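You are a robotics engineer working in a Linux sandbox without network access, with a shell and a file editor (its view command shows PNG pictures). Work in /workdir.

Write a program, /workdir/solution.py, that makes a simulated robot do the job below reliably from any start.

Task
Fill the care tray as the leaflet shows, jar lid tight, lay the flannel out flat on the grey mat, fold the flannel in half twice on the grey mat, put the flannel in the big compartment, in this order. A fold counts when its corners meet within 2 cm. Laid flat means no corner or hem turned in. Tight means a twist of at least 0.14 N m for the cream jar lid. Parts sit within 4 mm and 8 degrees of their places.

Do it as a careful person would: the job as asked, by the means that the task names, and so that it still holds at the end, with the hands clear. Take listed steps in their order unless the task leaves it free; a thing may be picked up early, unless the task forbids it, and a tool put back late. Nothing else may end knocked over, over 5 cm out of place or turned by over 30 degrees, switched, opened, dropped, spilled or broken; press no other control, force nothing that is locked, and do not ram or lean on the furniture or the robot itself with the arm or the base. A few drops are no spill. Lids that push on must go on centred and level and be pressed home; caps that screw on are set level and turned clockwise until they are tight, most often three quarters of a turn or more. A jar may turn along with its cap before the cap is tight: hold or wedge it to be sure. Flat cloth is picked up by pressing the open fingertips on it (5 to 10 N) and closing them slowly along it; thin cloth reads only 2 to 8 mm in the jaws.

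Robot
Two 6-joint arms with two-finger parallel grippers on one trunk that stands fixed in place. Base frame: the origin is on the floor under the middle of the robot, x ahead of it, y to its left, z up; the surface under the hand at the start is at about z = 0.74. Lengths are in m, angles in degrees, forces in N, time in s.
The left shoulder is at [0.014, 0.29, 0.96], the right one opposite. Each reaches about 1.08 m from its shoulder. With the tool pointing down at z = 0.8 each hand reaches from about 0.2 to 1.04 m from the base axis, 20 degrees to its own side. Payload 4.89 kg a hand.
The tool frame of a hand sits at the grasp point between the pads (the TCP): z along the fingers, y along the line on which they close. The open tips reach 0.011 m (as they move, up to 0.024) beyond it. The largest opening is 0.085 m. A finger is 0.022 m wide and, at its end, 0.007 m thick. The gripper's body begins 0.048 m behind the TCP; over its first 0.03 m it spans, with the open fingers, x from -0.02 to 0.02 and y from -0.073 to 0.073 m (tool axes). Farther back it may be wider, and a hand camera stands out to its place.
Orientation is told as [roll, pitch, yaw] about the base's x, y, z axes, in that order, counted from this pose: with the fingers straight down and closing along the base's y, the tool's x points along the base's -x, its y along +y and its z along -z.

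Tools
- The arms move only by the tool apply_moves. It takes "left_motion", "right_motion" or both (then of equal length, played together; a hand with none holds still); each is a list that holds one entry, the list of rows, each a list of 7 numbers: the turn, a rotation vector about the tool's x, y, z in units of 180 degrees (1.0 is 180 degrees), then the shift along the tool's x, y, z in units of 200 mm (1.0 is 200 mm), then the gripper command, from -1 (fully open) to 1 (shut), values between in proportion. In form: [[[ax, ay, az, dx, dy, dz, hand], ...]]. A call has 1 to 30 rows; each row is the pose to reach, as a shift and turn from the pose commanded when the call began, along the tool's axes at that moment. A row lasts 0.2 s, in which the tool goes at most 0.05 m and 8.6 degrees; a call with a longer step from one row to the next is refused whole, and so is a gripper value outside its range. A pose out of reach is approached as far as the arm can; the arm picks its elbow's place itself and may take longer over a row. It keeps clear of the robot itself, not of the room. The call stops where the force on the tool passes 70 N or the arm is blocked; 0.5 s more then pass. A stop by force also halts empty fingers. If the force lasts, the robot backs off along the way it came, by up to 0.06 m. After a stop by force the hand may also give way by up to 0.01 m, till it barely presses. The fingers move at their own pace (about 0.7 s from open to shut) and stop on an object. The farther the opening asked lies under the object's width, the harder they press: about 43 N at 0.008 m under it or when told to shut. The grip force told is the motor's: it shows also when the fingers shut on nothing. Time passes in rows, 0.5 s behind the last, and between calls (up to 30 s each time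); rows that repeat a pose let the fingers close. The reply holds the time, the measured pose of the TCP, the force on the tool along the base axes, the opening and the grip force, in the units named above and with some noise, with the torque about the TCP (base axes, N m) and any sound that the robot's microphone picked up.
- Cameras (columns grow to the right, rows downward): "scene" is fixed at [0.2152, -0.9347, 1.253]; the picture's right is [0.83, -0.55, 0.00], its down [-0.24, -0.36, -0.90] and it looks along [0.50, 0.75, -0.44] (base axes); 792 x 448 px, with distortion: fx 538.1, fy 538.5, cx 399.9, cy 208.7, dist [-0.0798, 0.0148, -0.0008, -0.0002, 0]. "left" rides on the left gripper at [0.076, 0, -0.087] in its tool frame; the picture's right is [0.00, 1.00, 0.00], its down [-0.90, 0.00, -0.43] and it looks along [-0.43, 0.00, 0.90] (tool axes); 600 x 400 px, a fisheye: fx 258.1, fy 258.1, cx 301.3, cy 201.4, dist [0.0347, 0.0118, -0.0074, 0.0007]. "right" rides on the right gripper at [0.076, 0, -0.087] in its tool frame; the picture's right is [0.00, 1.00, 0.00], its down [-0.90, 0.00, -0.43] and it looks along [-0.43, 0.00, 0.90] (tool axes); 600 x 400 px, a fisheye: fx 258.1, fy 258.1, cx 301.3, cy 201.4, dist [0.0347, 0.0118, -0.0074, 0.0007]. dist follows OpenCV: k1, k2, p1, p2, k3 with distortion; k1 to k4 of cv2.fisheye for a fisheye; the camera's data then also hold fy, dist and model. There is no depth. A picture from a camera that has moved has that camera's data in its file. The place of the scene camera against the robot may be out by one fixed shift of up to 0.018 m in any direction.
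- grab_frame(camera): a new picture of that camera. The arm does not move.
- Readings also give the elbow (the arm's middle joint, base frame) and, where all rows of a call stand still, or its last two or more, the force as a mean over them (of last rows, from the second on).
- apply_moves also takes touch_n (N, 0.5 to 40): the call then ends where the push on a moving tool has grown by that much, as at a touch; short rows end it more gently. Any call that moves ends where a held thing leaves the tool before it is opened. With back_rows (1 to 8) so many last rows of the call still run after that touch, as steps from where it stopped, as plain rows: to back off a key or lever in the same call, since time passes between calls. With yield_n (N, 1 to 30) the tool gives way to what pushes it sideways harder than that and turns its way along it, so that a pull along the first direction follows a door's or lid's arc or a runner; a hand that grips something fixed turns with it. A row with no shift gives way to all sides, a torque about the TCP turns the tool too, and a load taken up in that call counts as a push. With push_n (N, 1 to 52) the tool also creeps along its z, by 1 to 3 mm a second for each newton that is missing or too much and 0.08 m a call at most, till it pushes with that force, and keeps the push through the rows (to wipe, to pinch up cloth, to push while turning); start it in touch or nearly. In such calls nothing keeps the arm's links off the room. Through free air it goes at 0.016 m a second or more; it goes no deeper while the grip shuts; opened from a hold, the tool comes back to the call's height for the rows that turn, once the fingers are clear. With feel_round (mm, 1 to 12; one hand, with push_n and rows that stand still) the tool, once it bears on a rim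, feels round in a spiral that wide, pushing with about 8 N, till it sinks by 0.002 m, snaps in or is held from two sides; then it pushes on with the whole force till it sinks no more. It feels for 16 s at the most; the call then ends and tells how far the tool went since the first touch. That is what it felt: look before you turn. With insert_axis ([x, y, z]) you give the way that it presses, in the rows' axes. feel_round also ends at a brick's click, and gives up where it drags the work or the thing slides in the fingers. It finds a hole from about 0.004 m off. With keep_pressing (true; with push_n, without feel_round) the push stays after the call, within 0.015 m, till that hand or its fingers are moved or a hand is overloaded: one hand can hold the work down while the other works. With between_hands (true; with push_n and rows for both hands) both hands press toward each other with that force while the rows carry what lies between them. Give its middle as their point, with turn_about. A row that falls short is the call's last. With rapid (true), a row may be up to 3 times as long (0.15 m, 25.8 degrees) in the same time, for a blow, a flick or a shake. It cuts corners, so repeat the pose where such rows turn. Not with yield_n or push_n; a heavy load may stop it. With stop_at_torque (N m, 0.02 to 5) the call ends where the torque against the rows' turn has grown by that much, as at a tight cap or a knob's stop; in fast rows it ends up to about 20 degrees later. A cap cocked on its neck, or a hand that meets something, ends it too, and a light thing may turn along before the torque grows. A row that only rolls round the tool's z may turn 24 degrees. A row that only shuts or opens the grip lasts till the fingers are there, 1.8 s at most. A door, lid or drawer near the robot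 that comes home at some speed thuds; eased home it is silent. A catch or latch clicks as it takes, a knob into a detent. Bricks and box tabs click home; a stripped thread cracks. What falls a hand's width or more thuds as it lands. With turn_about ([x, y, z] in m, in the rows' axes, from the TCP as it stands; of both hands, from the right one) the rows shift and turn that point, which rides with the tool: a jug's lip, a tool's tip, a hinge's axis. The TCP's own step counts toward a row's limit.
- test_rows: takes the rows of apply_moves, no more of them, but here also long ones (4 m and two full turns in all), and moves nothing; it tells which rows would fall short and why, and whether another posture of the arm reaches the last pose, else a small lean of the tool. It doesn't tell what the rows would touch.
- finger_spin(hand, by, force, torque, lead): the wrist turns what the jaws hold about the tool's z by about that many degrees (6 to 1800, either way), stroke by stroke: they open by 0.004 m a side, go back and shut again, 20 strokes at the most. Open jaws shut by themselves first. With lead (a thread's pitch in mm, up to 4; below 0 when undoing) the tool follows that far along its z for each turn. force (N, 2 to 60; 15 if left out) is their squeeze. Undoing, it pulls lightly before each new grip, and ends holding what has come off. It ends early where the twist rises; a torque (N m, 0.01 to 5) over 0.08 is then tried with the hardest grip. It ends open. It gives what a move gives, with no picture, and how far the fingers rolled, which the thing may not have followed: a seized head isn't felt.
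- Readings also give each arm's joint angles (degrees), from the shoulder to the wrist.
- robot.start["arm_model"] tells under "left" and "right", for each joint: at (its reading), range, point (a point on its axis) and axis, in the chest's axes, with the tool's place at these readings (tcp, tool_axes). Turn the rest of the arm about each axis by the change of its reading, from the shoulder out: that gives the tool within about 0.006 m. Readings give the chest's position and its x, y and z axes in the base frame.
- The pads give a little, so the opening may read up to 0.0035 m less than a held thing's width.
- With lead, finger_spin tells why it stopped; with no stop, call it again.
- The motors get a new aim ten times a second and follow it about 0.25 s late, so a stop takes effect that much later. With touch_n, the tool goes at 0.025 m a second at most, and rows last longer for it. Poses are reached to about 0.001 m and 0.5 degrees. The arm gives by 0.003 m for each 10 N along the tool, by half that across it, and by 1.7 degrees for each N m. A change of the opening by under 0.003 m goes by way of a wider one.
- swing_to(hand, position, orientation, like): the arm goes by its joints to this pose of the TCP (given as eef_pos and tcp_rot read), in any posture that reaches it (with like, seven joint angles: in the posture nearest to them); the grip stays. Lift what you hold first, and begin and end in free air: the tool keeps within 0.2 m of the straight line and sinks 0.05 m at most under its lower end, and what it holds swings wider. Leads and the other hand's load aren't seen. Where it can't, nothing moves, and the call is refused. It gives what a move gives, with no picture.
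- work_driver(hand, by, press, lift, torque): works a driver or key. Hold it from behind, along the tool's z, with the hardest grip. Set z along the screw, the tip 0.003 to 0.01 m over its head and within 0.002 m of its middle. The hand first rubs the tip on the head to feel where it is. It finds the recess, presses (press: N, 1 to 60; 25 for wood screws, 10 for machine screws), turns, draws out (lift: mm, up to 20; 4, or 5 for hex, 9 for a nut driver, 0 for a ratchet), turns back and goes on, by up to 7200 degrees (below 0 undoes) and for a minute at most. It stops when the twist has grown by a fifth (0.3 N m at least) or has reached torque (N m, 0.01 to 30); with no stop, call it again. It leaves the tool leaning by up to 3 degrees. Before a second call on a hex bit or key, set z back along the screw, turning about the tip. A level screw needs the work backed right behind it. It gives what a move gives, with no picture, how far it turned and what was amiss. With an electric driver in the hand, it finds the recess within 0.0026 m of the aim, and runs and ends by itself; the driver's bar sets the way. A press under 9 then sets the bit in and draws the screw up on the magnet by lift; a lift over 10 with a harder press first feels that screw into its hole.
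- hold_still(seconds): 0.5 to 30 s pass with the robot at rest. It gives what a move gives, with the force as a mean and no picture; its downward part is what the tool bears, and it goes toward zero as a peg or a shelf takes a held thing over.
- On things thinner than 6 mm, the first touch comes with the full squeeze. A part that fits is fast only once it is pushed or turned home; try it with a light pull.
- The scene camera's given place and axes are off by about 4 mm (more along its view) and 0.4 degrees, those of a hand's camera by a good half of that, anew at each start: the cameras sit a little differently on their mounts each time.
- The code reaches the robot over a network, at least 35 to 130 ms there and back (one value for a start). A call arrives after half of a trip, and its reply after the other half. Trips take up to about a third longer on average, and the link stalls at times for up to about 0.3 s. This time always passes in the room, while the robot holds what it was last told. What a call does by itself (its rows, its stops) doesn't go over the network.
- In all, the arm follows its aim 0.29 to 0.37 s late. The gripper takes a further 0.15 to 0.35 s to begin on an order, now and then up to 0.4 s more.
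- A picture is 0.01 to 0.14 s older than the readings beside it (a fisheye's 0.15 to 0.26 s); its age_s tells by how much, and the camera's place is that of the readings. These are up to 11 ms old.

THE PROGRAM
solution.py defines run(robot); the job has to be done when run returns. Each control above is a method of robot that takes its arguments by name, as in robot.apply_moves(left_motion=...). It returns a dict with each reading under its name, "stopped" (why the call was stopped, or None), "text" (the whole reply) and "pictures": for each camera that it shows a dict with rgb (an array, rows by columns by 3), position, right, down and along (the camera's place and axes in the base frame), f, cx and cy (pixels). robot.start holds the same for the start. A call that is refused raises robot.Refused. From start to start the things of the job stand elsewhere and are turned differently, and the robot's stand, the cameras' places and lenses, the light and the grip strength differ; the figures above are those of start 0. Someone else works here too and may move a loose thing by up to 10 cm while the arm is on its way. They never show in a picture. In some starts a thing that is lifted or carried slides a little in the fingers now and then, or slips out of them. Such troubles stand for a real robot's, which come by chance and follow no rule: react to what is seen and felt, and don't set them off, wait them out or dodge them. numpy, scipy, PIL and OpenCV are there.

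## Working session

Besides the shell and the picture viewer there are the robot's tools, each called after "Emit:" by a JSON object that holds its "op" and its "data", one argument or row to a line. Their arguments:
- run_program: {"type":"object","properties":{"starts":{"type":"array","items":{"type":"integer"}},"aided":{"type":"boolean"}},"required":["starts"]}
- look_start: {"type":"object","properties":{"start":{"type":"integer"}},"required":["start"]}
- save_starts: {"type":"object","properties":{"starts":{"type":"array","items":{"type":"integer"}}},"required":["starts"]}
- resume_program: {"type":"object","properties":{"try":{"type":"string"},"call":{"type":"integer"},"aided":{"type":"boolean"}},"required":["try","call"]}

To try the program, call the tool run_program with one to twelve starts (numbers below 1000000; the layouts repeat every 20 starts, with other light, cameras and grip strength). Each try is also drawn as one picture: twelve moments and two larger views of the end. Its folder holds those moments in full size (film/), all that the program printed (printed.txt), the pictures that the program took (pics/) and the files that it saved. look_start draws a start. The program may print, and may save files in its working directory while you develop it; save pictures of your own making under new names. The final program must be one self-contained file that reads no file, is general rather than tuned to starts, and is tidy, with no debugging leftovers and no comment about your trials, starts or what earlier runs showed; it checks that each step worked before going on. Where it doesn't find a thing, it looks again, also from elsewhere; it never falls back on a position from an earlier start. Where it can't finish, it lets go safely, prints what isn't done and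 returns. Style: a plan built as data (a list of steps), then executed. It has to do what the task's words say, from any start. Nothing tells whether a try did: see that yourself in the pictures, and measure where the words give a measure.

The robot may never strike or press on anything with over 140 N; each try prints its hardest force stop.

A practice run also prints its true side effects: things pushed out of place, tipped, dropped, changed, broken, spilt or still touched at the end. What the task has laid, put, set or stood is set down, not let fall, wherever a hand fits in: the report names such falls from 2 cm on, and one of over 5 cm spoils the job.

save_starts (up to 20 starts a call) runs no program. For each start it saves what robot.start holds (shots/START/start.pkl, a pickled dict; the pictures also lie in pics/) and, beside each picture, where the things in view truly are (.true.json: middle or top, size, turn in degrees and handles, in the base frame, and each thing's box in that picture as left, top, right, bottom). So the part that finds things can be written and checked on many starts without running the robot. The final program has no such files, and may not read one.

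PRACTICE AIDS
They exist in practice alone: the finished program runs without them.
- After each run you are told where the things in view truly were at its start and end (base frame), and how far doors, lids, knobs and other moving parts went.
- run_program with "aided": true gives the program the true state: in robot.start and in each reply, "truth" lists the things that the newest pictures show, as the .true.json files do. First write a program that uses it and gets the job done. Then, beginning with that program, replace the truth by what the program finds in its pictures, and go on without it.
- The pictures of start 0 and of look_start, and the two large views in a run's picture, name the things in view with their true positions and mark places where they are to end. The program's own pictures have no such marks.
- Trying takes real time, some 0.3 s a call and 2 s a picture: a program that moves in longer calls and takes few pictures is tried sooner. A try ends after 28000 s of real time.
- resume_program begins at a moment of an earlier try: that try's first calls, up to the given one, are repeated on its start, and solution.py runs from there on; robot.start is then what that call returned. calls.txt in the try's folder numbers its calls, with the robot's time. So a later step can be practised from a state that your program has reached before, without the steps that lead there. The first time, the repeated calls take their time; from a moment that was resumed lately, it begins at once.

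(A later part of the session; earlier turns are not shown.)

```bash
cd /workdir && cat src/d_tray_fallen.py; cat dev/devlib.py
```

```text
# ---------------------------------------------------------------- a part that has slipped or fallen

FREE_SPOT = np.array([-0.225, 0.06])        # from the mat's middle to the free bench in front of it
SHADE_BINS = (16, 36, 40)


def shade_bins(chart):
    light, red, blue = shades(cv2.GaussianBlur(chart.rgb, (0, 0), 0.7))
    scaled = (np.log(light) + 2.2) / 0.2, (red + 0.6) / 0.04, (blue + 1.4) / 0.05
    return np.ravel_multi_index([each.astype(int) for each in scaled], SHADE_BINS, mode="clip")


def frequency(bins):
    """How common each shade is among these."""
    counts = np.bincount(bins, minlength=np.prod(SHADE_BINS)).reshape(SHADE_BINS) / max(len(bins), 1)
    return gaussian_filter(counts, 0.8).ravel() + 1e-4


def standing(part, pose):
    """The points that span an upright part."""
    return pose.carry(part.solid + UP * part.height / 2)


def own_shades(job, part):
    view, pose = job.looks[part]
    chart = Chart([view], pose.xy - 0.07, pose.xy + 0.07, pose.p[2] + part.height, 0.001)
    inside = cv2.erode(chart.behind(view, standing(part, pose)).astype(np.uint8), np.ones((3, 3))) > 0
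    return frequency(shade_bins(chart)[inside & chart.seen])


def evidence(job, part, view, xy):
    """A chart round a place, and for each cell how much more it looks like the part than like what ought to be there."""
    chart = Chart([view], xy - 0.14, xy + 0.14, TABLE + INSERT_TOP, 0.0015)
    tray = joined(*(rectangle(np.zeros(2), TRAY_SIZE + 0.003, z, 1, 0) for z in (0, RIM)))
    things = [job.mat.carry(rectangle(np.zeros(2), MAT_SIZE + 0.006, 0, 1, 0).points), job.tray.carry(tray.points),
              job.tray.carry(rectangle(INSERT[:2], INSERT_SIZE, INSERT_TOP, 1, 0).points),
              *(standing(other, pose) for other, pose in neighbours(job, part).items())]
    expected = np.zeros(chart.seen.shape, int)
    for number, points in enumerate(things, 1):
        expected[chart.behind(view, points)] = number
    bins, own, odds = shade_bins(chart), own_shades(job, part), np.zeros(chart.seen.shape)
    for number in np.unique(expected):
        here = (expected == number) & chart.seen
        odds[here] = np.log(own / frequency(bins[here]))[bins[here]]
    ahead, aside = np.moveaxis(chart.xy - job.mat.xy, -1, 0)
    bench = (aside > 0.01 - BENCH_WIDTH) & ((ahead < MAT_SIZE[0] / 2) | (aside < -LEAFLET_REACH))
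    strange = bench & (expected == 0) & chart.seen & ~is_table(chart.rgb) & (shades(chart.rgb)[0] > 0.4)
    return chart, np.clip(np.where(strange, np.maximum(odds, 0.7), odds), -1.5, 1.5)


def fit_solid(job, part, views, xy):
    """The pose about its middle, turned in any way, that best explains the views; and the mean evidence for it."""
    charts, odds = zip(*(evidence(job, part, view, xy) for view in views))
    blurred = gaussian_filter(sum(odds), 0.25 * np.mean(part.size) / charts[0].cell)
    peak = charts[0].xy[np.unravel_index(blurred.argmax(), blurred.shape)]
    solid = part.solid
    floors = (TABLE, MAT_TOP if job.room_beside_tray(peak) > 0.03 else TABLE + POCKET_FLOOR + JAR.height)

    def pose_of(state):
        axes = turned(state[3:])
        return Pose(state[:3] - UP * (solid @ axes[2]).min(), axes)

    def covered(state):
        points = pose_of(state).carry(solid)
        return np.concatenate([each[chart.behind(view, points)] for view, chart, each in zip(views, charts, odds)])

    bounds = [*zip(peak - 0.025, peak + 0.025), floors, *[(-np.pi, np.pi)] * 3]
    best = differential_evolution(lambda state: -covered(state).sum(), bounds, maxiter=120, popsize=12,
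                                  tol=0.002, seed=0, polish=False).x
    pose = pose_of(best)
    return pose.nudged((0, 0, 0, np.pi * (part is not JAR and pose.R[2, 2] < 0), 0, 0)), covered(best).mean()


def lying(job, part):
    """Looks from three sides at where the part should be; gives its pose about its middle, and the views."""
    xy = job.places[part].xy
    for _ in range(3):
        views = [job.look("right", xy - 0.06 * heading(yaw), 0.21, yaw) for yaw in (-95, 0, 95)]
        pose, strength = fit_solid(job, part, views, xy)
        if strength > 0.45 and np.linalg.norm(pose.xy - xy) < 0.06:
            return pose, views
        xy = pose.xy if strength > 0.45 else search(job, part).xy
    raise Trouble(f"the {part.name} does not show clearly")


def quarter_turns(job, part, pose, views):
    """How many quarter turns a part that lies on the bench is from standing upright."""
    if abs(pose.R[2, 2]) < 0.7:
        return 1
    return 2 * (pose.R[2, 2] < 0)


def skyline(job, part, xy):
    """How high the tray and the other parts stand at these places."""
    local = (xy - job.tray.xy) @ job.tray.R[:2, :2]
    areas = [(np.abs(local - middle[:2]) < size / 2).all(1)
             for middle, size in ((COMPARTMENT, COMPARTMENT_SIZE), (INSERT, INSERT_SIZE), (np.zeros(2), TRAY_SIZE))]
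    height = job.tray.p[2] + np.select(areas, (COMPARTMENT_FLOOR, INSERT_TOP, RIM), 0.002)
    for other, pose in neighbours(job, part).items():
        height = np.maximum(height, (other.distance(pose, xy) < 0.002) * (pose.p[2] + other.height))
    return height


def grip_as_it_lies(job, part, pose):
    """The tool pose that best takes the part by two sides, clear of what stands round it; and its width there."""
    def option(yaw):
        along, closing = heading(yaw), heading(yaw + 90)
        width = np.ptp(pose.carry(part.solid)[:, :2] @ closing)
        own = np.abs(closing @ pose.R[:2])
        skew = np.arccos(min(own[:2].max() if part.symmetry else np.hypot(*own[:2]), 1))
        fingers = np.array([pose.xy + x * along + side * (width / 2 + y) * closing
                            for x in (-0.011, 0, 0.011) for y in (0.003, 0.01, 0.017) for side in (-1, 1)])
        tips = max(pose.p[2] - 0.005, skyline(job, part, fingers).max() + 0.001)
        cost = skew / 0.15 + tips / 0.004 + width / 0.03 + abs(yaw) / 180 + 100 * (width > OPEN - 0.01)
        return cost, yaw, tips, width

    _, yaw, tips, width = min(map(option, range(-135, 136, 5)))
    axes = job.arms.leaning("right", upright(pose.xy, tips + 0.06, yaw)).R
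    return Pose(at(pose.xy, tips) - tip_length(width) * axes[:, 2], axes), width


def set_down(job):
    """Sets what the fingers hold down on the free bench, with their line toward the shoulder."""
    arms, spot = job.arms, job.mat.xy + FREE_SPOT
    now = arms.pose("right")
    axes = yawed(bearing(spot - arms.shoulder["right"][:2]) - 90 - now.yaw) @ now.R
    travel(job, Pose(at(spot, 0.83), axes), 0.87, step=0.03)
    arms.feel("right", arms.pose("right").shifted(-0.075 * UP), touch_n=3)


def roll_over(job, part, pose, width, way):
    """Turns the part between the fingers by most of a quarter turn about their line, and lets it settle."""
    arms = job.arms
    level = upright(pose.xy, 0, arms.pose("right").yaw).R
    first, last = (-35, 45)[::way]

    def pitch(degrees):
        return turned(level[:, 1] * np.radians(degrees))

    def resting(axes):
        return Pose(at(pose.xy, TABLE - (part.solid @ axes[2]).min()), axes)

    def round_it(degrees):
        axes = pitch(degrees) @ level
        tips = resting(pose.R).p + 0.004 * axes[:, 2]
        tips[2] = max(tips[2], TABLE + 0.002 + 0.011 * abs(axes[2, 0]))
        return Pose(tips - tip_length(width) * axes[:, 2], axes)

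    arms.go("right", min(width + 0.01, OPEN), round_it(0), round_it(first), step=0.01)
    close_on(job, part, width)
    held = resting(pose.R).inverse() @ arms.pose("right")
    arms.go("right", *((resting(pitch(turn) @ pose.R) @ held).shifted(0.015 * UP) for turn in np.linspace(0, last - first, 4)),
            step=0.01)
    arms.feel("right", arms.pose("right").shifted(-0.025 * UP), step=0.002, touch_n=3)
    return resting(pitch(90 * way) @ pose.R)


def fetch(job, part, pose, turns):
    """Takes the part as it lies to the free bench, and turns it over there by so many quarter turns."""
    arms = job.arms
    grip, width = grip_as_it_lies(job, part, pose)
    travel(job, grip.shifted(0.04 * UP), 0.88, min(width + SPARE + 0.004, OPEN))
    arms.feel("right", grip, touch_n=4)
    close_on(job, part, width)
    if not holding_part(job):
        close_on(job, part, SHUT)
    if not holding_part(job):
        raise Trouble(f"the {part.name} is not in the fingers")
    held, width = arms.pose("right").inverse() @ pose, arms.width("right")
    set_down(job)
    pose = arms.pose("right") @ Pose(held.p * (1, 0, 1), held.R)
    way = 1 if np.cross(arms.pose("right").R[:, 1], pose.R[:, 2])[2] > 0 else -1
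    for _ in range(turns):
        pose = roll_over(job, part, pose, width, way)
    job.places[part] = Pose(at(pose.xy, TABLE), yawed(pose.yaw))
    release(job)


def free_fingers(job, part):
    """After a mishap: sets the part down if it is still held, and lifts the hand."""
    if holding_part(job):
        set_down(job)
    if job.gripping:
        xy = job.arms.pose("right").xy
        job.places[part] = Pose(at(xy, ground(job, xy)), np.eye(3))
    release(job)


def stand_up(job, part):
    """Finds the part again, however it lies, and sees that it stands upright on the bench or at its place."""
    find_tray_again(job)
    if part not in job.looks or job.places[part] is None:
        return
    for _ in range(4):
        pose, views = lying(job, part)
        on_bench = job.room_beside_tray(pose.xy) > 0 and pose.carry(part.solid)[:, 2].min() < MAT_TOP + 0.003
        turns = quarter_turns(job, part, pose, views) if on_bench else 0
        job.places[part] = Pose(at(pose.xy, ground(job, pose.xy)), yawed(pose.yaw))
        at_its_place = np.linalg.norm(pose.xy - seat_of(job, part).xy) < 0.004
        if not turns and pose.R[2, 2] > 0.94 and (on_bench or at_its_place):
            return
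        fetch(job, part, pose, turns * (part is not BRUSH))
    raise Trouble(f"the {part.name} does not stand upright")



# ---- development only
import pickle, time, os, sys
class Spy:
    """Logs every call into log.txt and keeps the pictures."""
    def __init__(s, robot):
        s.r = robot; s.start = robot.start; s.Refused = robot.Refused; s.n = 0; s.read = {k: v for k, v in robot.start.items() if k != 'pictures'}; s.truth = {t['name']: t for t in robot.start.get('truth') or []}
    def __getattr__(s, name):
        def f(**kw):
            t = time.time(); rep = getattr(s.r, name)(**kw)
            if name != 'test_rows': s.n += 1
            for th in rep.get('truth') or []: s.truth[th['name']] = th
            s.read.update({k: v for k, v in rep.items() if k != 'pictures'})
            if name == 'grab_frame':
                pickle.dump({'pic': dict(rep['pictures'][kw['camera']]), 'cam': kw['camera'], 'read': s.read}, open('p%03d.pkl' % s.n, 'wb'))
                log('#%d pic %s' % (s.n, kw['camera']), fltxt(rep))
            elif name == 'test_rows': log('   test', rep['text'][:150])
            else:
                hs = [h for h in HANDS if h + '_motion' in kw or kw.get('hand') == h]
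                extra = [l for l in rep['text'].split('\n') if not l.startswith(('clock', 'left_', 'right_', 'chest', 'left joints', 'right joints'))]
                log('#%d %s t=%.0f' % (s.n, name[:5], rep['clock']), {k: v for k, v in kw.items() if 'motion' not in k} or '', *['%s %s %s F%s w%.4f' % (h[0], rep[h + '_eef_pos'], rep[h + '_tcp_rot'], rep[h + '_force'], rep[h + '_width']) for h in hs], *[e.replace('the force on the tool changed by as much as was asked; the commanded pose now lies on the row\'s line, as far along as the tool got', 'touch') for e in extra])
            return rep
        return f
def fltxt(rep):
    for t in rep.get('truth') or []:
        if t['name'] == 'flannel': return 'FL %s open %s top %s' % (t['own_corners'], t['lies_open'], t['top_z'])
    return ''
def log(*a):
    with open('log.txt', 'a') as f: print(*[np.round(x * 1.0, 4).tolist() if isinstance(x, (np.ndarray, float)) else x for x in a], file=f)
def variant():
    import fcntl
    with open('/workdir/dev/queue', 'r+') as f:
        fcntl.flock(f, fcntl.LOCK_EX); L = f.read().strip().split('\n'); f.seek(0); f.truncate(); f.write('\n'.join(L[1:]) + '\n')
    log('VARIANT', L[0]); return eval(L[0])
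def load_view(f, mount=np.zeros(6)):
    d = pickle.load(open(f, 'rb')); r = d['read']; h = d['cam']
    tool = Pose(np.array(r[h + '_eef_pos']), Rotation.from_euler('xyz', r[h + '_tcp_rot'], degrees=True).as_matrix() @ DOWN)
    v = View(d['pic'], tool, r[h + '_width'], mount); v.truth = {t['name']: t for t in r.get('truth') or []}; v.hand = h; return v
def chart_image(ch): return np.ascontiguousarray(np.clip(ch.rgb * (0.35 + 0.65 * ch.seen[..., None]), 0, 255).astype(np.uint8)[::-1, ::-1, ::-1])
def chart_px(ch, p): return (int(round(ch.rgb.shape[1] - 1 - (p[1] - ch.low[1]) / ch.cell)), int(round(ch.rgb.shape[0] - 1 - (p[0] - ch.low[0]) / ch.cell)))
SHOWN = [0]; STORY = []
def show(job, cloth, tag, pair=None):
    ch = cloth.chart; im = chart_image(ch); t = job.arms.robot.truth.get('flannel')
    for tip in cloth.tips:
        cv2.circle(im, chart_px(ch, tip.xy), 3, (255, 0, 0), -1); cv2.putText(im, '%d/%d' % (tip.angle, tip.rough), chart_px(ch, tip.xy), 0, 0.45, (255, 255, 255), 1)
    for k in range(0, len(pair or []), 2): cv2.line(im, chart_px(ch, pair[k].xy), chart_px(ch, pair[min(k + 1, len(pair) - 1)].xy), (255, 0, 255), 1 if len(pair) > 1 else 9)
    txt = '%s s%.2f' % (tag, cloth.share)
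    if t:
        c = np.array(t['own_corners'])
        for q in c: cv2.circle(im, chart_px(ch, q), 2, (0, 0, 255), -1)
        txt += ' o%.2f' % t['lies_open']
        D = np.linalg.norm(c[:, None] - c[None], axis=-1); d = np.sort(D[np.triu_indices(4, 1)])
        if tag == 'fold1': txt += ' gap %d %d' % tuple(d[:2] * 1000)
        if tag in ('fold2', 'stowed'): txt += ' gap %d' % (d[-1] * 1000)
        if tag in ('fold1', 'fold2', 'stowed'):
            b = cloth.box(20 if tag != 'stowed' else wrap(job.tray.yaw, 90) + 90)[0]; loc = np.round(((c - c.mean(0)) @ b.R) * 1000).astype(int); log('LOC', tag, loc.tolist(), np.round(cloth.box(20)[1] * 1000)); STORY.append(str(loc.tolist()).replace(' ', ''))
    x, y = chart_px(ch, cloth.middle); r = 200; im = cv2.copyMakeBorder(im, r, r, r, r, cv2.BORDER_CONSTANT)[y:y + 2 * r, x:x + 2 * r].copy()
    cv2.putText(im, txt, (5, 390), 0, 0.6, (0, 0, 0), 4); cv2.putText(im, txt, (5, 390), 0, 0.6, (255, 255, 255), 1)
    cv2.imwrite('c%02d.png' % SHOWN[0], im); SHOWN[0] += 1
    STORY.append(txt)
    log('SHOW', job.arms.robot.n, txt, fltxt({'truth': [t] if t else []}))
def start_number(): return int(os.getcwd().split('start')[-1])
def snap(job, cam, xy=None): pass
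def peek(job, hand):
    if hand == "scene":
        rgb = job.arms.call("grab_frame", camera=hand)["pictures"][hand]["rgb"]; im = cv2.resize(np.ascontiguousarray(rgb[40:240, 260:460, ::-1]), (400, 400)); cv2.imwrite("c%02d.png" % SHOWN[0], im); SHOWN[0] += 1; return
    rgb = job.arms.call('grab_frame', camera=hand)['pictures'][hand]['rgb']; im = np.ascontiguousarray(rgb[:, 100:500, ::-1])
    cv2.putText(im, '%s w%.1f' % (hand, job.arms.width(hand) * 1e3), (5, 20), 0, 0.7, (255, 255, 255), 2)
    cv2.imwrite('c%02d.png' % SHOWN[0], im); SHOWN[0] += 1
def own_sheet(cols=6, scale=0.8):
    import glob; sys.path.insert(0, '/workdir/dev'); from mont import mont
    fs = sorted(glob.glob('c??.png'))
    if fs: mont(fs, cols, '/workdir/view/e.png', scale)
def err(job, part, pose):
    t = job.arms.robot.truth.get(part.name)
    if not t: return ''
    e = (pose.carry((0, 0, part.height / 2)) - t['centre']) * 1e3
    return 'ERR %s yaw %.0f tilt %s' % (np.round(e @ yawed(job.arms.pose('right').yaw), 1).tolist(), wrap(pose.yaw - t['yaw'], part.symmetry) if part.symmetry else 0, t['tilt'])

def glance(view, points, tag):
    im = np.ascontiguousarray(np.clip(view.rgb, 0, 255).astype(np.uint8)[..., ::-1]); px = view.project(points)
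    for q in px[[0, -1]][:, [0, -1]].reshape(-1, 2): cv2.circle(im, (int(q[0]), int(q[1])), 2, (0, 0, 255), -1)
    im = np.ascontiguousarray(im[:, 100:500]); cv2.putText(im, tag, (5, 390), 0, 0.6, (255, 255, 255), 1)
    cv2.imwrite('c%02d.png' % SHOWN[0], im); SHOWN[0] += 1; STORY.append(tag); log('SHOW', 0, tag, 's0')
```

```bash
cd /workdir && sed -n 1,340p src/e_cloth.py
```

```text
# ---------------------------------------------------------------- seeing the flannel

CLOTH = 0.26

Tip = namedtuple("Tip", "xy angle inward rough")


class Cloth:
    """The flannel's silhouette: its points, its outline and the tips that stick out of it."""

    def __init__(self, chart, contour):
        self.chart = chart
        self.mask = cv2.drawContours(np.zeros(chart.seen.shape, np.uint8), [contour], 0, 1, -1)
        self.points = chart.xy[self.mask > 0]
        self.outline = chart.place(contour)
        self.middle = self.points.mean(0)
        self.share = len(self.points) * chart.cell ** 2 / CLOTH ** 2
        rim = cv2.dilate(self.mask, np.ones((7, 7))) > 0
        self.whole = chart.seen[rim].all() and not (rim[[0, -1]].any() or rim[:, [0, -1]].any())
        self.tips = self.find_tips(contour[:, 0])

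    def find_tips(self, contour):
        cell = self.chart.cell
        radius = round(0.024 / cell)
        disc = cv2.circle(np.zeros((2 * radius + 1,) * 2, np.float32), (radius, radius), radius, 1, -1)
        filled = cv2.filter2D(self.mask.astype(np.float32), -1, disc / disc.sum(), borderType=cv2.BORDER_CONSTANT)
        angles = 360 * filled[contour[:, 1], contour[:, 0]] - 12
        light = cv2.GaussianBlur(np.log(self.chart.rgb[..., :2].sum(-1) + 10), (0, 0), 0.002 / cell)
        slope = np.hypot(*np.gradient(light, cell))
        inner = cv2.erode(self.mask, np.ones((round(0.011 / cell),) * 2)) > 0
        tips = []
        for k in np.argsort(angles):
            xy = self.outline[k]
            if angles[k] > 145:
                break
            if (angles[k] > angles[np.linalg.norm(self.outline - xy, axis=1) < 0.018].min()
                    or any(np.linalg.norm(xy - tip.xy) < 0.02 for tip in tips)):
                continue
            near = np.linalg.norm(self.chart.xy - xy, axis=-1) < 0.04
            rough = np.percentile(slope[near & inner], 90) if (near & inner).any() else 50.0
            tips.append(Tip(xy, angles[k], unit(self.chart.xy[near & (self.mask > 0)].mean(0) - xy), rough))
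        return tips

    def sides(self, yaw):
        """In axes turned by yaw, the offsets of the near, right, far and left side, each without its ends."""
        local = (self.outline - self.middle) @ yawed(yaw)[:2, :2]
        central = np.abs(local) < 0.8 * np.percentile(np.abs(local), 85, axis=0)
        return [local[central[:, 1 - axis] & (sign * local[:, axis] > 0), axis] for sign in (-1, 1) for axis in (0, 1)]

    def box(self, forward):
        """The rectangle along the straight sides: its pose, with x nearest to forward, and its size."""
        yaw = min(forward + np.arange(-45, 45, 0.25), key=lambda yaw: np.mean(
            np.concatenate([np.abs(side - np.median(side)) for side in self.sides(yaw)])))
        low, high = np.reshape([np.median(side) for side in self.sides(yaw)], (2, 2))
        return Pose(at(self.middle + yawed(yaw)[:2, :2] @ (low + high) / 2, MAT_TOP), yawed(yaw)), high - low

    def extent(self, forward):
        """The length and width over all, with whatever sticks out."""
        return np.ptp(self.outline @ self.box(forward)[0].R[:2, :2], axis=0)

    def edge_at(self, xy, inward):
        """Where the silhouette begins on the line through xy that runs inward."""
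        offsets = self.points - xy
        on_line = np.abs(offsets @ across(inward)) < 0.005
        return xy + inward * (offsets[on_line] @ inward).min() if on_line.any() else xy

    def corners(self, forward):
        """The outermost points toward near right, near left, far left and far right."""
        return np.array([self.outline[(self.outline @ heading(forward + turn)).argmax()]
                         for turn in (-135, 135, 45, -45)])

    def corner_tips(self, forward):
        return [Tip(corner, 90, unit(self.middle - corner), 0) for corner in self.corners(self.box(forward)[0].yaw)]

    def blunt(self, forward):
        """Which corners lack their very tips."""
        areas = [((tip.xy - self.points) @ tip.inward > -0.008).sum() * self.chart.cell ** 2 for tip in self.corner_tips(forward)]
        return np.array(areas) > 2.5 * 0.008 ** 2

    def flaws(self, forward):
        """The corners, and the way from each to where its two hems would meet if they ran on straight."""
        box, size = self.box(forward)
        local = (self.outline - box.xy) @ box.R[:2, :2] / (size / 2)

        def hem(axis, sign, end):
            """The offset of a hem at one of its ends, going by its two halves."""
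            halves = [np.median(local[(sign * local[:, axis] > 0) & between(half * local[:, 1 - axis], 0, 0.75), axis])
                      for half in (end, -end)]
            return halves[0] + 0.8 * (halves[0] - halves[1])

        meets = [(hem(0, x, y), hem(1, y, x), 0) for x, y in ((-1, -1), (-1, 1), (1, 1), (1, -1))]
        corners = self.corners(box.yaw)
        return corners, box.carry(meets * np.r_[size / 2, 0])[:, :2] - corners


def is_cloth(rgb):
    _, red, blue = shades(rgb)
    return (blue < -0.47) & (red > -0.25) & (red < 0.32)


def spot_cloth(views, middle, reach, z=MAT_TOP + 0.003):
    chart = Chart(views, middle - reach, middle + reach, z, 0.001 if reach < 0.35 else 0.002)
    yellow = is_cloth(cv2.GaussianBlur(chart.rgb, (0, 0), 1.0)) & chart.seen
    yellow = cv2.morphologyEx(yellow.astype(np.uint8), cv2.MORPH_OPEN, np.ones((4, 4)))
    contours, _ = cv2.findContours(yellow, cv2.RETR_EXTERNAL, cv2.CHAIN_APPROX_NONE)
    largest = max(contours, key=cv2.contourArea, default=None)
    if largest is None or cv2.contourArea(largest) * chart.cell ** 2 < 0.1 * CLOTH ** 2:
        return None
    return Cloth(chart, largest)


def hand_for(job, xy):
    return "right" if xy[1] < job.mat.p[1] - 0.15 else "left"


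def see_cloth(job, middle, height=0.36):
    """Looks at the flannel, from the side on which it lies, until all of it is in the picture."""
    elsewhere = [job.mat.xy + offset for offset in ((0, 0.25), (0, 0), (-0.2, 0.15), (-0.15, -0.1), (0, -0.35))]
    views = []
    for _ in range(8):
        hand = hand_for(job, middle)
        job.park(*(other for other in HANDS if other != hand))
        views.append(job.look(hand, middle, height))
        cloth = spot_cloth(views, middle, 0.3, min(ground(job, middle), TABLE + COMPARTMENT_FLOOR) + 0.003)
        if cloth is not None and cloth.whole and np.linalg.norm(cloth.middle - middle) < 0.07:
            job.cloth = cloth
            return cloth
        if cloth is not None:
            middle, height = cloth.middle, min(max(height, 0.36) + 0.04 * (not cloth.whole), 0.44)
        elif elsewhere:
            middle, height = elsewhere.pop(0), 0.42
    raise Trouble("the flannel is not to be seen")


# ---------------------------------------------------------------- holding the flannel

P = dict(extent=0.15, side=0.257, ins=0.014, rest=2.5, rounds=25, bare=0.0, drag=0.012, d0=0.0035, ltilt=28, stilt=15, aoff=-0.0007, sweep=0.58, share=1.0, tol=0.007, until=1e9, iron=6, roll=3, pat=8, inner=0.035)


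@dataclass
class Nip:
    """Where and how a hand pinches the cloth."""
    xy: np.ndarray                      # midway between the open fingertips
    closing: np.ndarray                 # the line on which they close
    opening: float
    sweep: float = 0.0                  # at 0.5 the hand moves so that the finger on the closing side stays put
    tipping: tuple = (0.0, 0.0)         # toward where and by how many degrees the gripper leans
    yaw: float = 0.0                    # of the two yaws that suit, the hand takes the one nearer to this
    slide: float = 0.0                  # it lands upright so far out on the side it leans to, and slides the top layer in

    @property
    def axes(self):
        yaw = self.yaw + wrap(bearing(self.closing) - 90 - self.yaw, 180)
        return leant(self.tipping) @ yawed(yaw) @ DOWN


def leant(toward):
    """The turn that leans an upright thing toward a plane vector, by as many degrees as that is long."""
    return turned(np.radians(at(across(toward), 0)))


def fingertips_at(arms, hand, place, axes):
    """The tool pose that has the shut fingertips at that place."""
    axes = arms.leaning(hand, Pose(place - TIP * axes[:, 2], axes)).R
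    return Pose(place - TIP * axes[:, 2], axes)


def holding_cloth(job, hand):
    return job.arms.opening[hand] == SHUT and job.arms.width(hand) > 0.0007


def press_through(job, track, push):
    """Plays rows with the fingertips pressed down, and goes on where cloth that shifts in the jaws stops the call."""
    for _ in range(4):
        stop = all(track.values()) and job.arms.play(track, push_n=push)["stopped"]
        if not stop or "left the tool" not in stop:
            return
        done = int(stop.split()[3])
        track = {hand: (rows[done - 1:done] * 3 * bool(rows[done:]) + rows[done:])[-30:] for hand, rows in track.items()}
        log("RESUMED PRESS", done)


def nip_pose(job, hand, nip, height, slid=0.0, tipped=0.0):
    """The tool pose for a nip, that high over the ground and so far on with its slide and its lean."""
    xy = nip.xy + (1 - slid) * nip.slide * unit(nip.tipping)
    axes = leant((tipped - 1) * bool(nip.slide) * np.array(nip.tipping)) @ nip.axes
    return fingertips_at(job.arms, hand, at(xy, ground(job, nip.xy) + 0.011 * abs(nip.axes[2, 0]) + height), axes)


def touch_down(job, nips):
    job.arms.move(**{hand: [nip.opening, nip_pose(job, hand, nip, 0.1)] for hand, nip in nips.items()})
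    for step, height in ((0.03, 0.017), (0.005, 0.003)):
        job.arms.move(step, **{hand: [nip_pose(job, hand, nip, height)] for hand, nip in nips.items()})


def nip_rows(job, nips):
    """The rows in which pressed fingertips slide, lean and shut."""
    stages = [(0, 0)] * 3
    if any(nip.slide for nip in nips.values()):
        stages += [(k / 3, 0) for k in (1, 2, 3, 3)] + [(1, k / 5) for k in (1, 2, 3, 4, 5, 5, 5)]
    count = min(int(min(nip.opening for nip in nips.values()) / 0.0033) + 1, 15)
    track = {}
    for hand, nip in nips.items():
        poses = [nip_pose(job, hand, nip, 0.003, *stage) for stage in stages]
        track[hand] = [(pose, nip.opening) for pose in poses]
        track[hand] += [(poses[-1].shifted(at(nip.closing, 0) * nip.sweep * (nip.opening - opening)), opening)
                        for opening in [*np.linspace(nip.opening, SHUT, count), SHUT]]
    return track


def come_away(job, paths):
    """Moves empty hands off the cloth; cloth that clings to a finger stops the call as it comes off."""
    try:
        job.arms.move(0.03, **paths)
    except Blocked:
        job.arms.move(0.03, **paths)


def pinch(job, nips):
    """Presses the fingertips on the cloth and shuts them on it; a hand that catches nothing tries again, wider."""
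    for _ in range(3):
        touch_down(job, nips)
        press_through(job, nip_rows(job, nips), 8)
        nips = {hand: nip for hand, nip in nips.items() if not holding_cloth(job, hand)}
        if not nips:
            return
        log("AGAIN", list(nips))
        come_away(job, {hand: [job.arms.pose(hand).shifted(0.02 * UP)] for hand in nips})
        for nip in nips.values():
            nip.xy, nip.opening = nip.xy + 0.006 * nip.sweep * nip.closing, nip.opening + 0.006
    raise Trouble("the flannel was not caught")


def lift_off(job, hands):
    """Draws the hands back along their fingers and sets them upright."""
    arms = job.arms
    paths = {}
    for hand in hands:
        back = arms.leaning(hand, arms.pose(hand).nudged((0, 0, -0.025, 0, 0, 0)))
        paths[hand] = [back, arms.leaning(hand, upright(back.xy, max(back.p[2], 0.88), back.yaw))]
    come_away(job, paths)


def let_go(job, hands, onward=np.zeros(2)):
    """Opens the fingers, strokes on along the cloth and lifts the hands."""
    arms = job.arms
    arms.move(0.01, **{hand: [0.03, arms.pose(hand).shifted(at(onward, 0))] for hand in hands})
    lift_off(job, hands)


def unpinch(job, nips, neat=False):
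    """Undoes pinches with the fingertips pressed on the cloth, which draws the pleats out again."""
    track = {}
    for hand, nip in nips.items():
        now = job.arms.pose(hand)
        outward = -at(unit((now.R @ nip.axes.T @ at(nip.closing, 0))[:2]), 0)
        track[hand] = [(now.shifted((nip.sweep + 0.3 * neat) * opening * outward), opening)
                       for opening in np.r_[0, 0, 0, np.linspace(0, 1, 10), 1] * (nip.opening + 0.008)]
    press_through(job, track, 7)
    lift_off(job, nips)


def stroke(job, nips, drags, length):
    """Presses the fingertips on the cloth and drags it; then one finger holds it while the other strokes on."""
    touch_down(job, nips)
    track = {}
    for hand, nip in nips.items():
        poses = [job.arms.pose(hand).shifted(at(share * drags[hand], 0)) for share in (0, 0, 0, 0, 0.25, 0.5, 0.75, 1, 1)]
        track[hand] = [(pose, nip.opening) for pose in poses]
        for more in [*np.linspace(0, length, 1 + round(length / 0.004)), length]:
            shift = at(nip.closing * more / 2, tip_length(nip.opening + more) - tip_length(nip.opening))
            track[hand].append((poses[-1].shifted(shift), nip.opening + more))
    press_through(job, track, 6)
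    lift_off(job, nips)


def iron(job, strokes, stretch):
    """Draws two places of the cloth apart and strokes over each."""
    nips = {hand: Nip(place - 0.034 * way, way, 0.012, yaw=-30 * SIDE[hand]) for hand, (place, way) in strokes.items()}
    apart = unit(nips["left"].xy - nips["right"].xy)
    stroke(job, nips, {hand: SIDE[hand] * apart * stretch / 2 for hand in HANDS}, 0.056)


class Line:
    """Both hands take hold of the flannel and then move together, as the two ends of a line."""

    def __init__(self, job, nips):
        self.job, self.arms, self.nips = job, job.arms, nips
        for hand in HANDS:
            nips[hand].yaw = wrap(bearing(nips["left"].xy - nips["right"].xy) - 90) - SIDE[hand] * 50
        pinch(job, nips)
        left, right = (nips[hand].xy + nips[hand].sweep * nips[hand].opening * nips[hand].closing for hand in HANDS)
        self.middle, self.span = (left + right) / 2, np.linalg.norm(left - right)
        self.turn = wrap(bearing(left - right) - 90)

    def at(self, middle, height, turn=0.0, tipping=(0.0, 0.0), slack=0.0, roll=0.0):
        """The hands' poses with the fingertips that high over the mat; roll lifts the left end about the right one."""
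        left, span = heading(turn + 90), self.span - slack
        right_end, rolled = at(middle - span / 2 * left, MAT_TOP + height), leant(-roll * left)
        ends = {"left": right_end + rolled @ at(span * left, 0), "right": right_end}
        return {hand: fingertips_at(self.arms, hand, ends[hand], rolled @ leant(tipping) @ yawed(turn - self.turn) @ self.nips[hand].axes)
                for hand in HANDS}

    def move(self, step, *stations):
        self.arms.move(step, **{hand: [station[hand] for station in stations] for hand in HANDS})
        if not all(holding_cloth(self.job, hand) for hand in HANDS):
            raise Trouble("the flannel slipped out of the fingers")

    def pull_taut(self, middle, height):
        for _ in range(2):
            apart = self.at(middle, height, slack=max(-0.11, self.span - 1.42 * CLOTH))
            track = self.arms.track({hand: [apart[hand]] for hand in HANDS}, 0.002)
            taut = self.arms.play({hand: rows[:30] for hand, rows in track.items()}, touch_n=2.5)["stopped"]
            self.span = np.linalg.norm(np.subtract(*(self.arms.pose(hand).carry((0, 0, TIP)) for hand in HANDS)))
            if taut:
                break


def draw_out(job, hand):
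    """Draws the flannel that hangs from one hand out over the mat, so that it lies as a kite, and lets it go."""
    arms = job.arms

    def over_mat(x, y, height):
        place = job.mat.xy + (x, 0.06 + SIDE[hand] * y)
        return arms.leaning(hand, upright(place, MAT_TOP + TIP + height, -90 * SIDE[hand]))

    now = arms.pose(hand)
    clear = 1.1 if job.room_beside_tray(now.xy) < 0.05 else 0.98
    arms.go(hand, arms.leaning(hand, upright(now.xy, max(now.p[2], clear), now.yaw)), over_mat(-0.26, -0.15, 0.385))
    arms.go(hand, over_mat(-0.26, -0.15, 0.355), over_mat(-0.13, -0.16, 0.318), over_mat(-0.07, -0.11, 0.275),
            over_mat(-0.06, 0.1, 0.045), over_mat(-0.06, 0.15, 0.007), step=0.035)
    let_go(job, [hand])


def put_cloth_down(job):
    """After a mishap: lays down whatever still hangs from a hand, and takes the hands away."""
    arms = job.arms
    for attempt in range(5):
        holder = next((hand for hand in HANDS if holding_cloth(job, hand) and arms.pose(hand).p[2] > 0.81), None)
        others = [hand for hand in HANDS if hand != holder]
```

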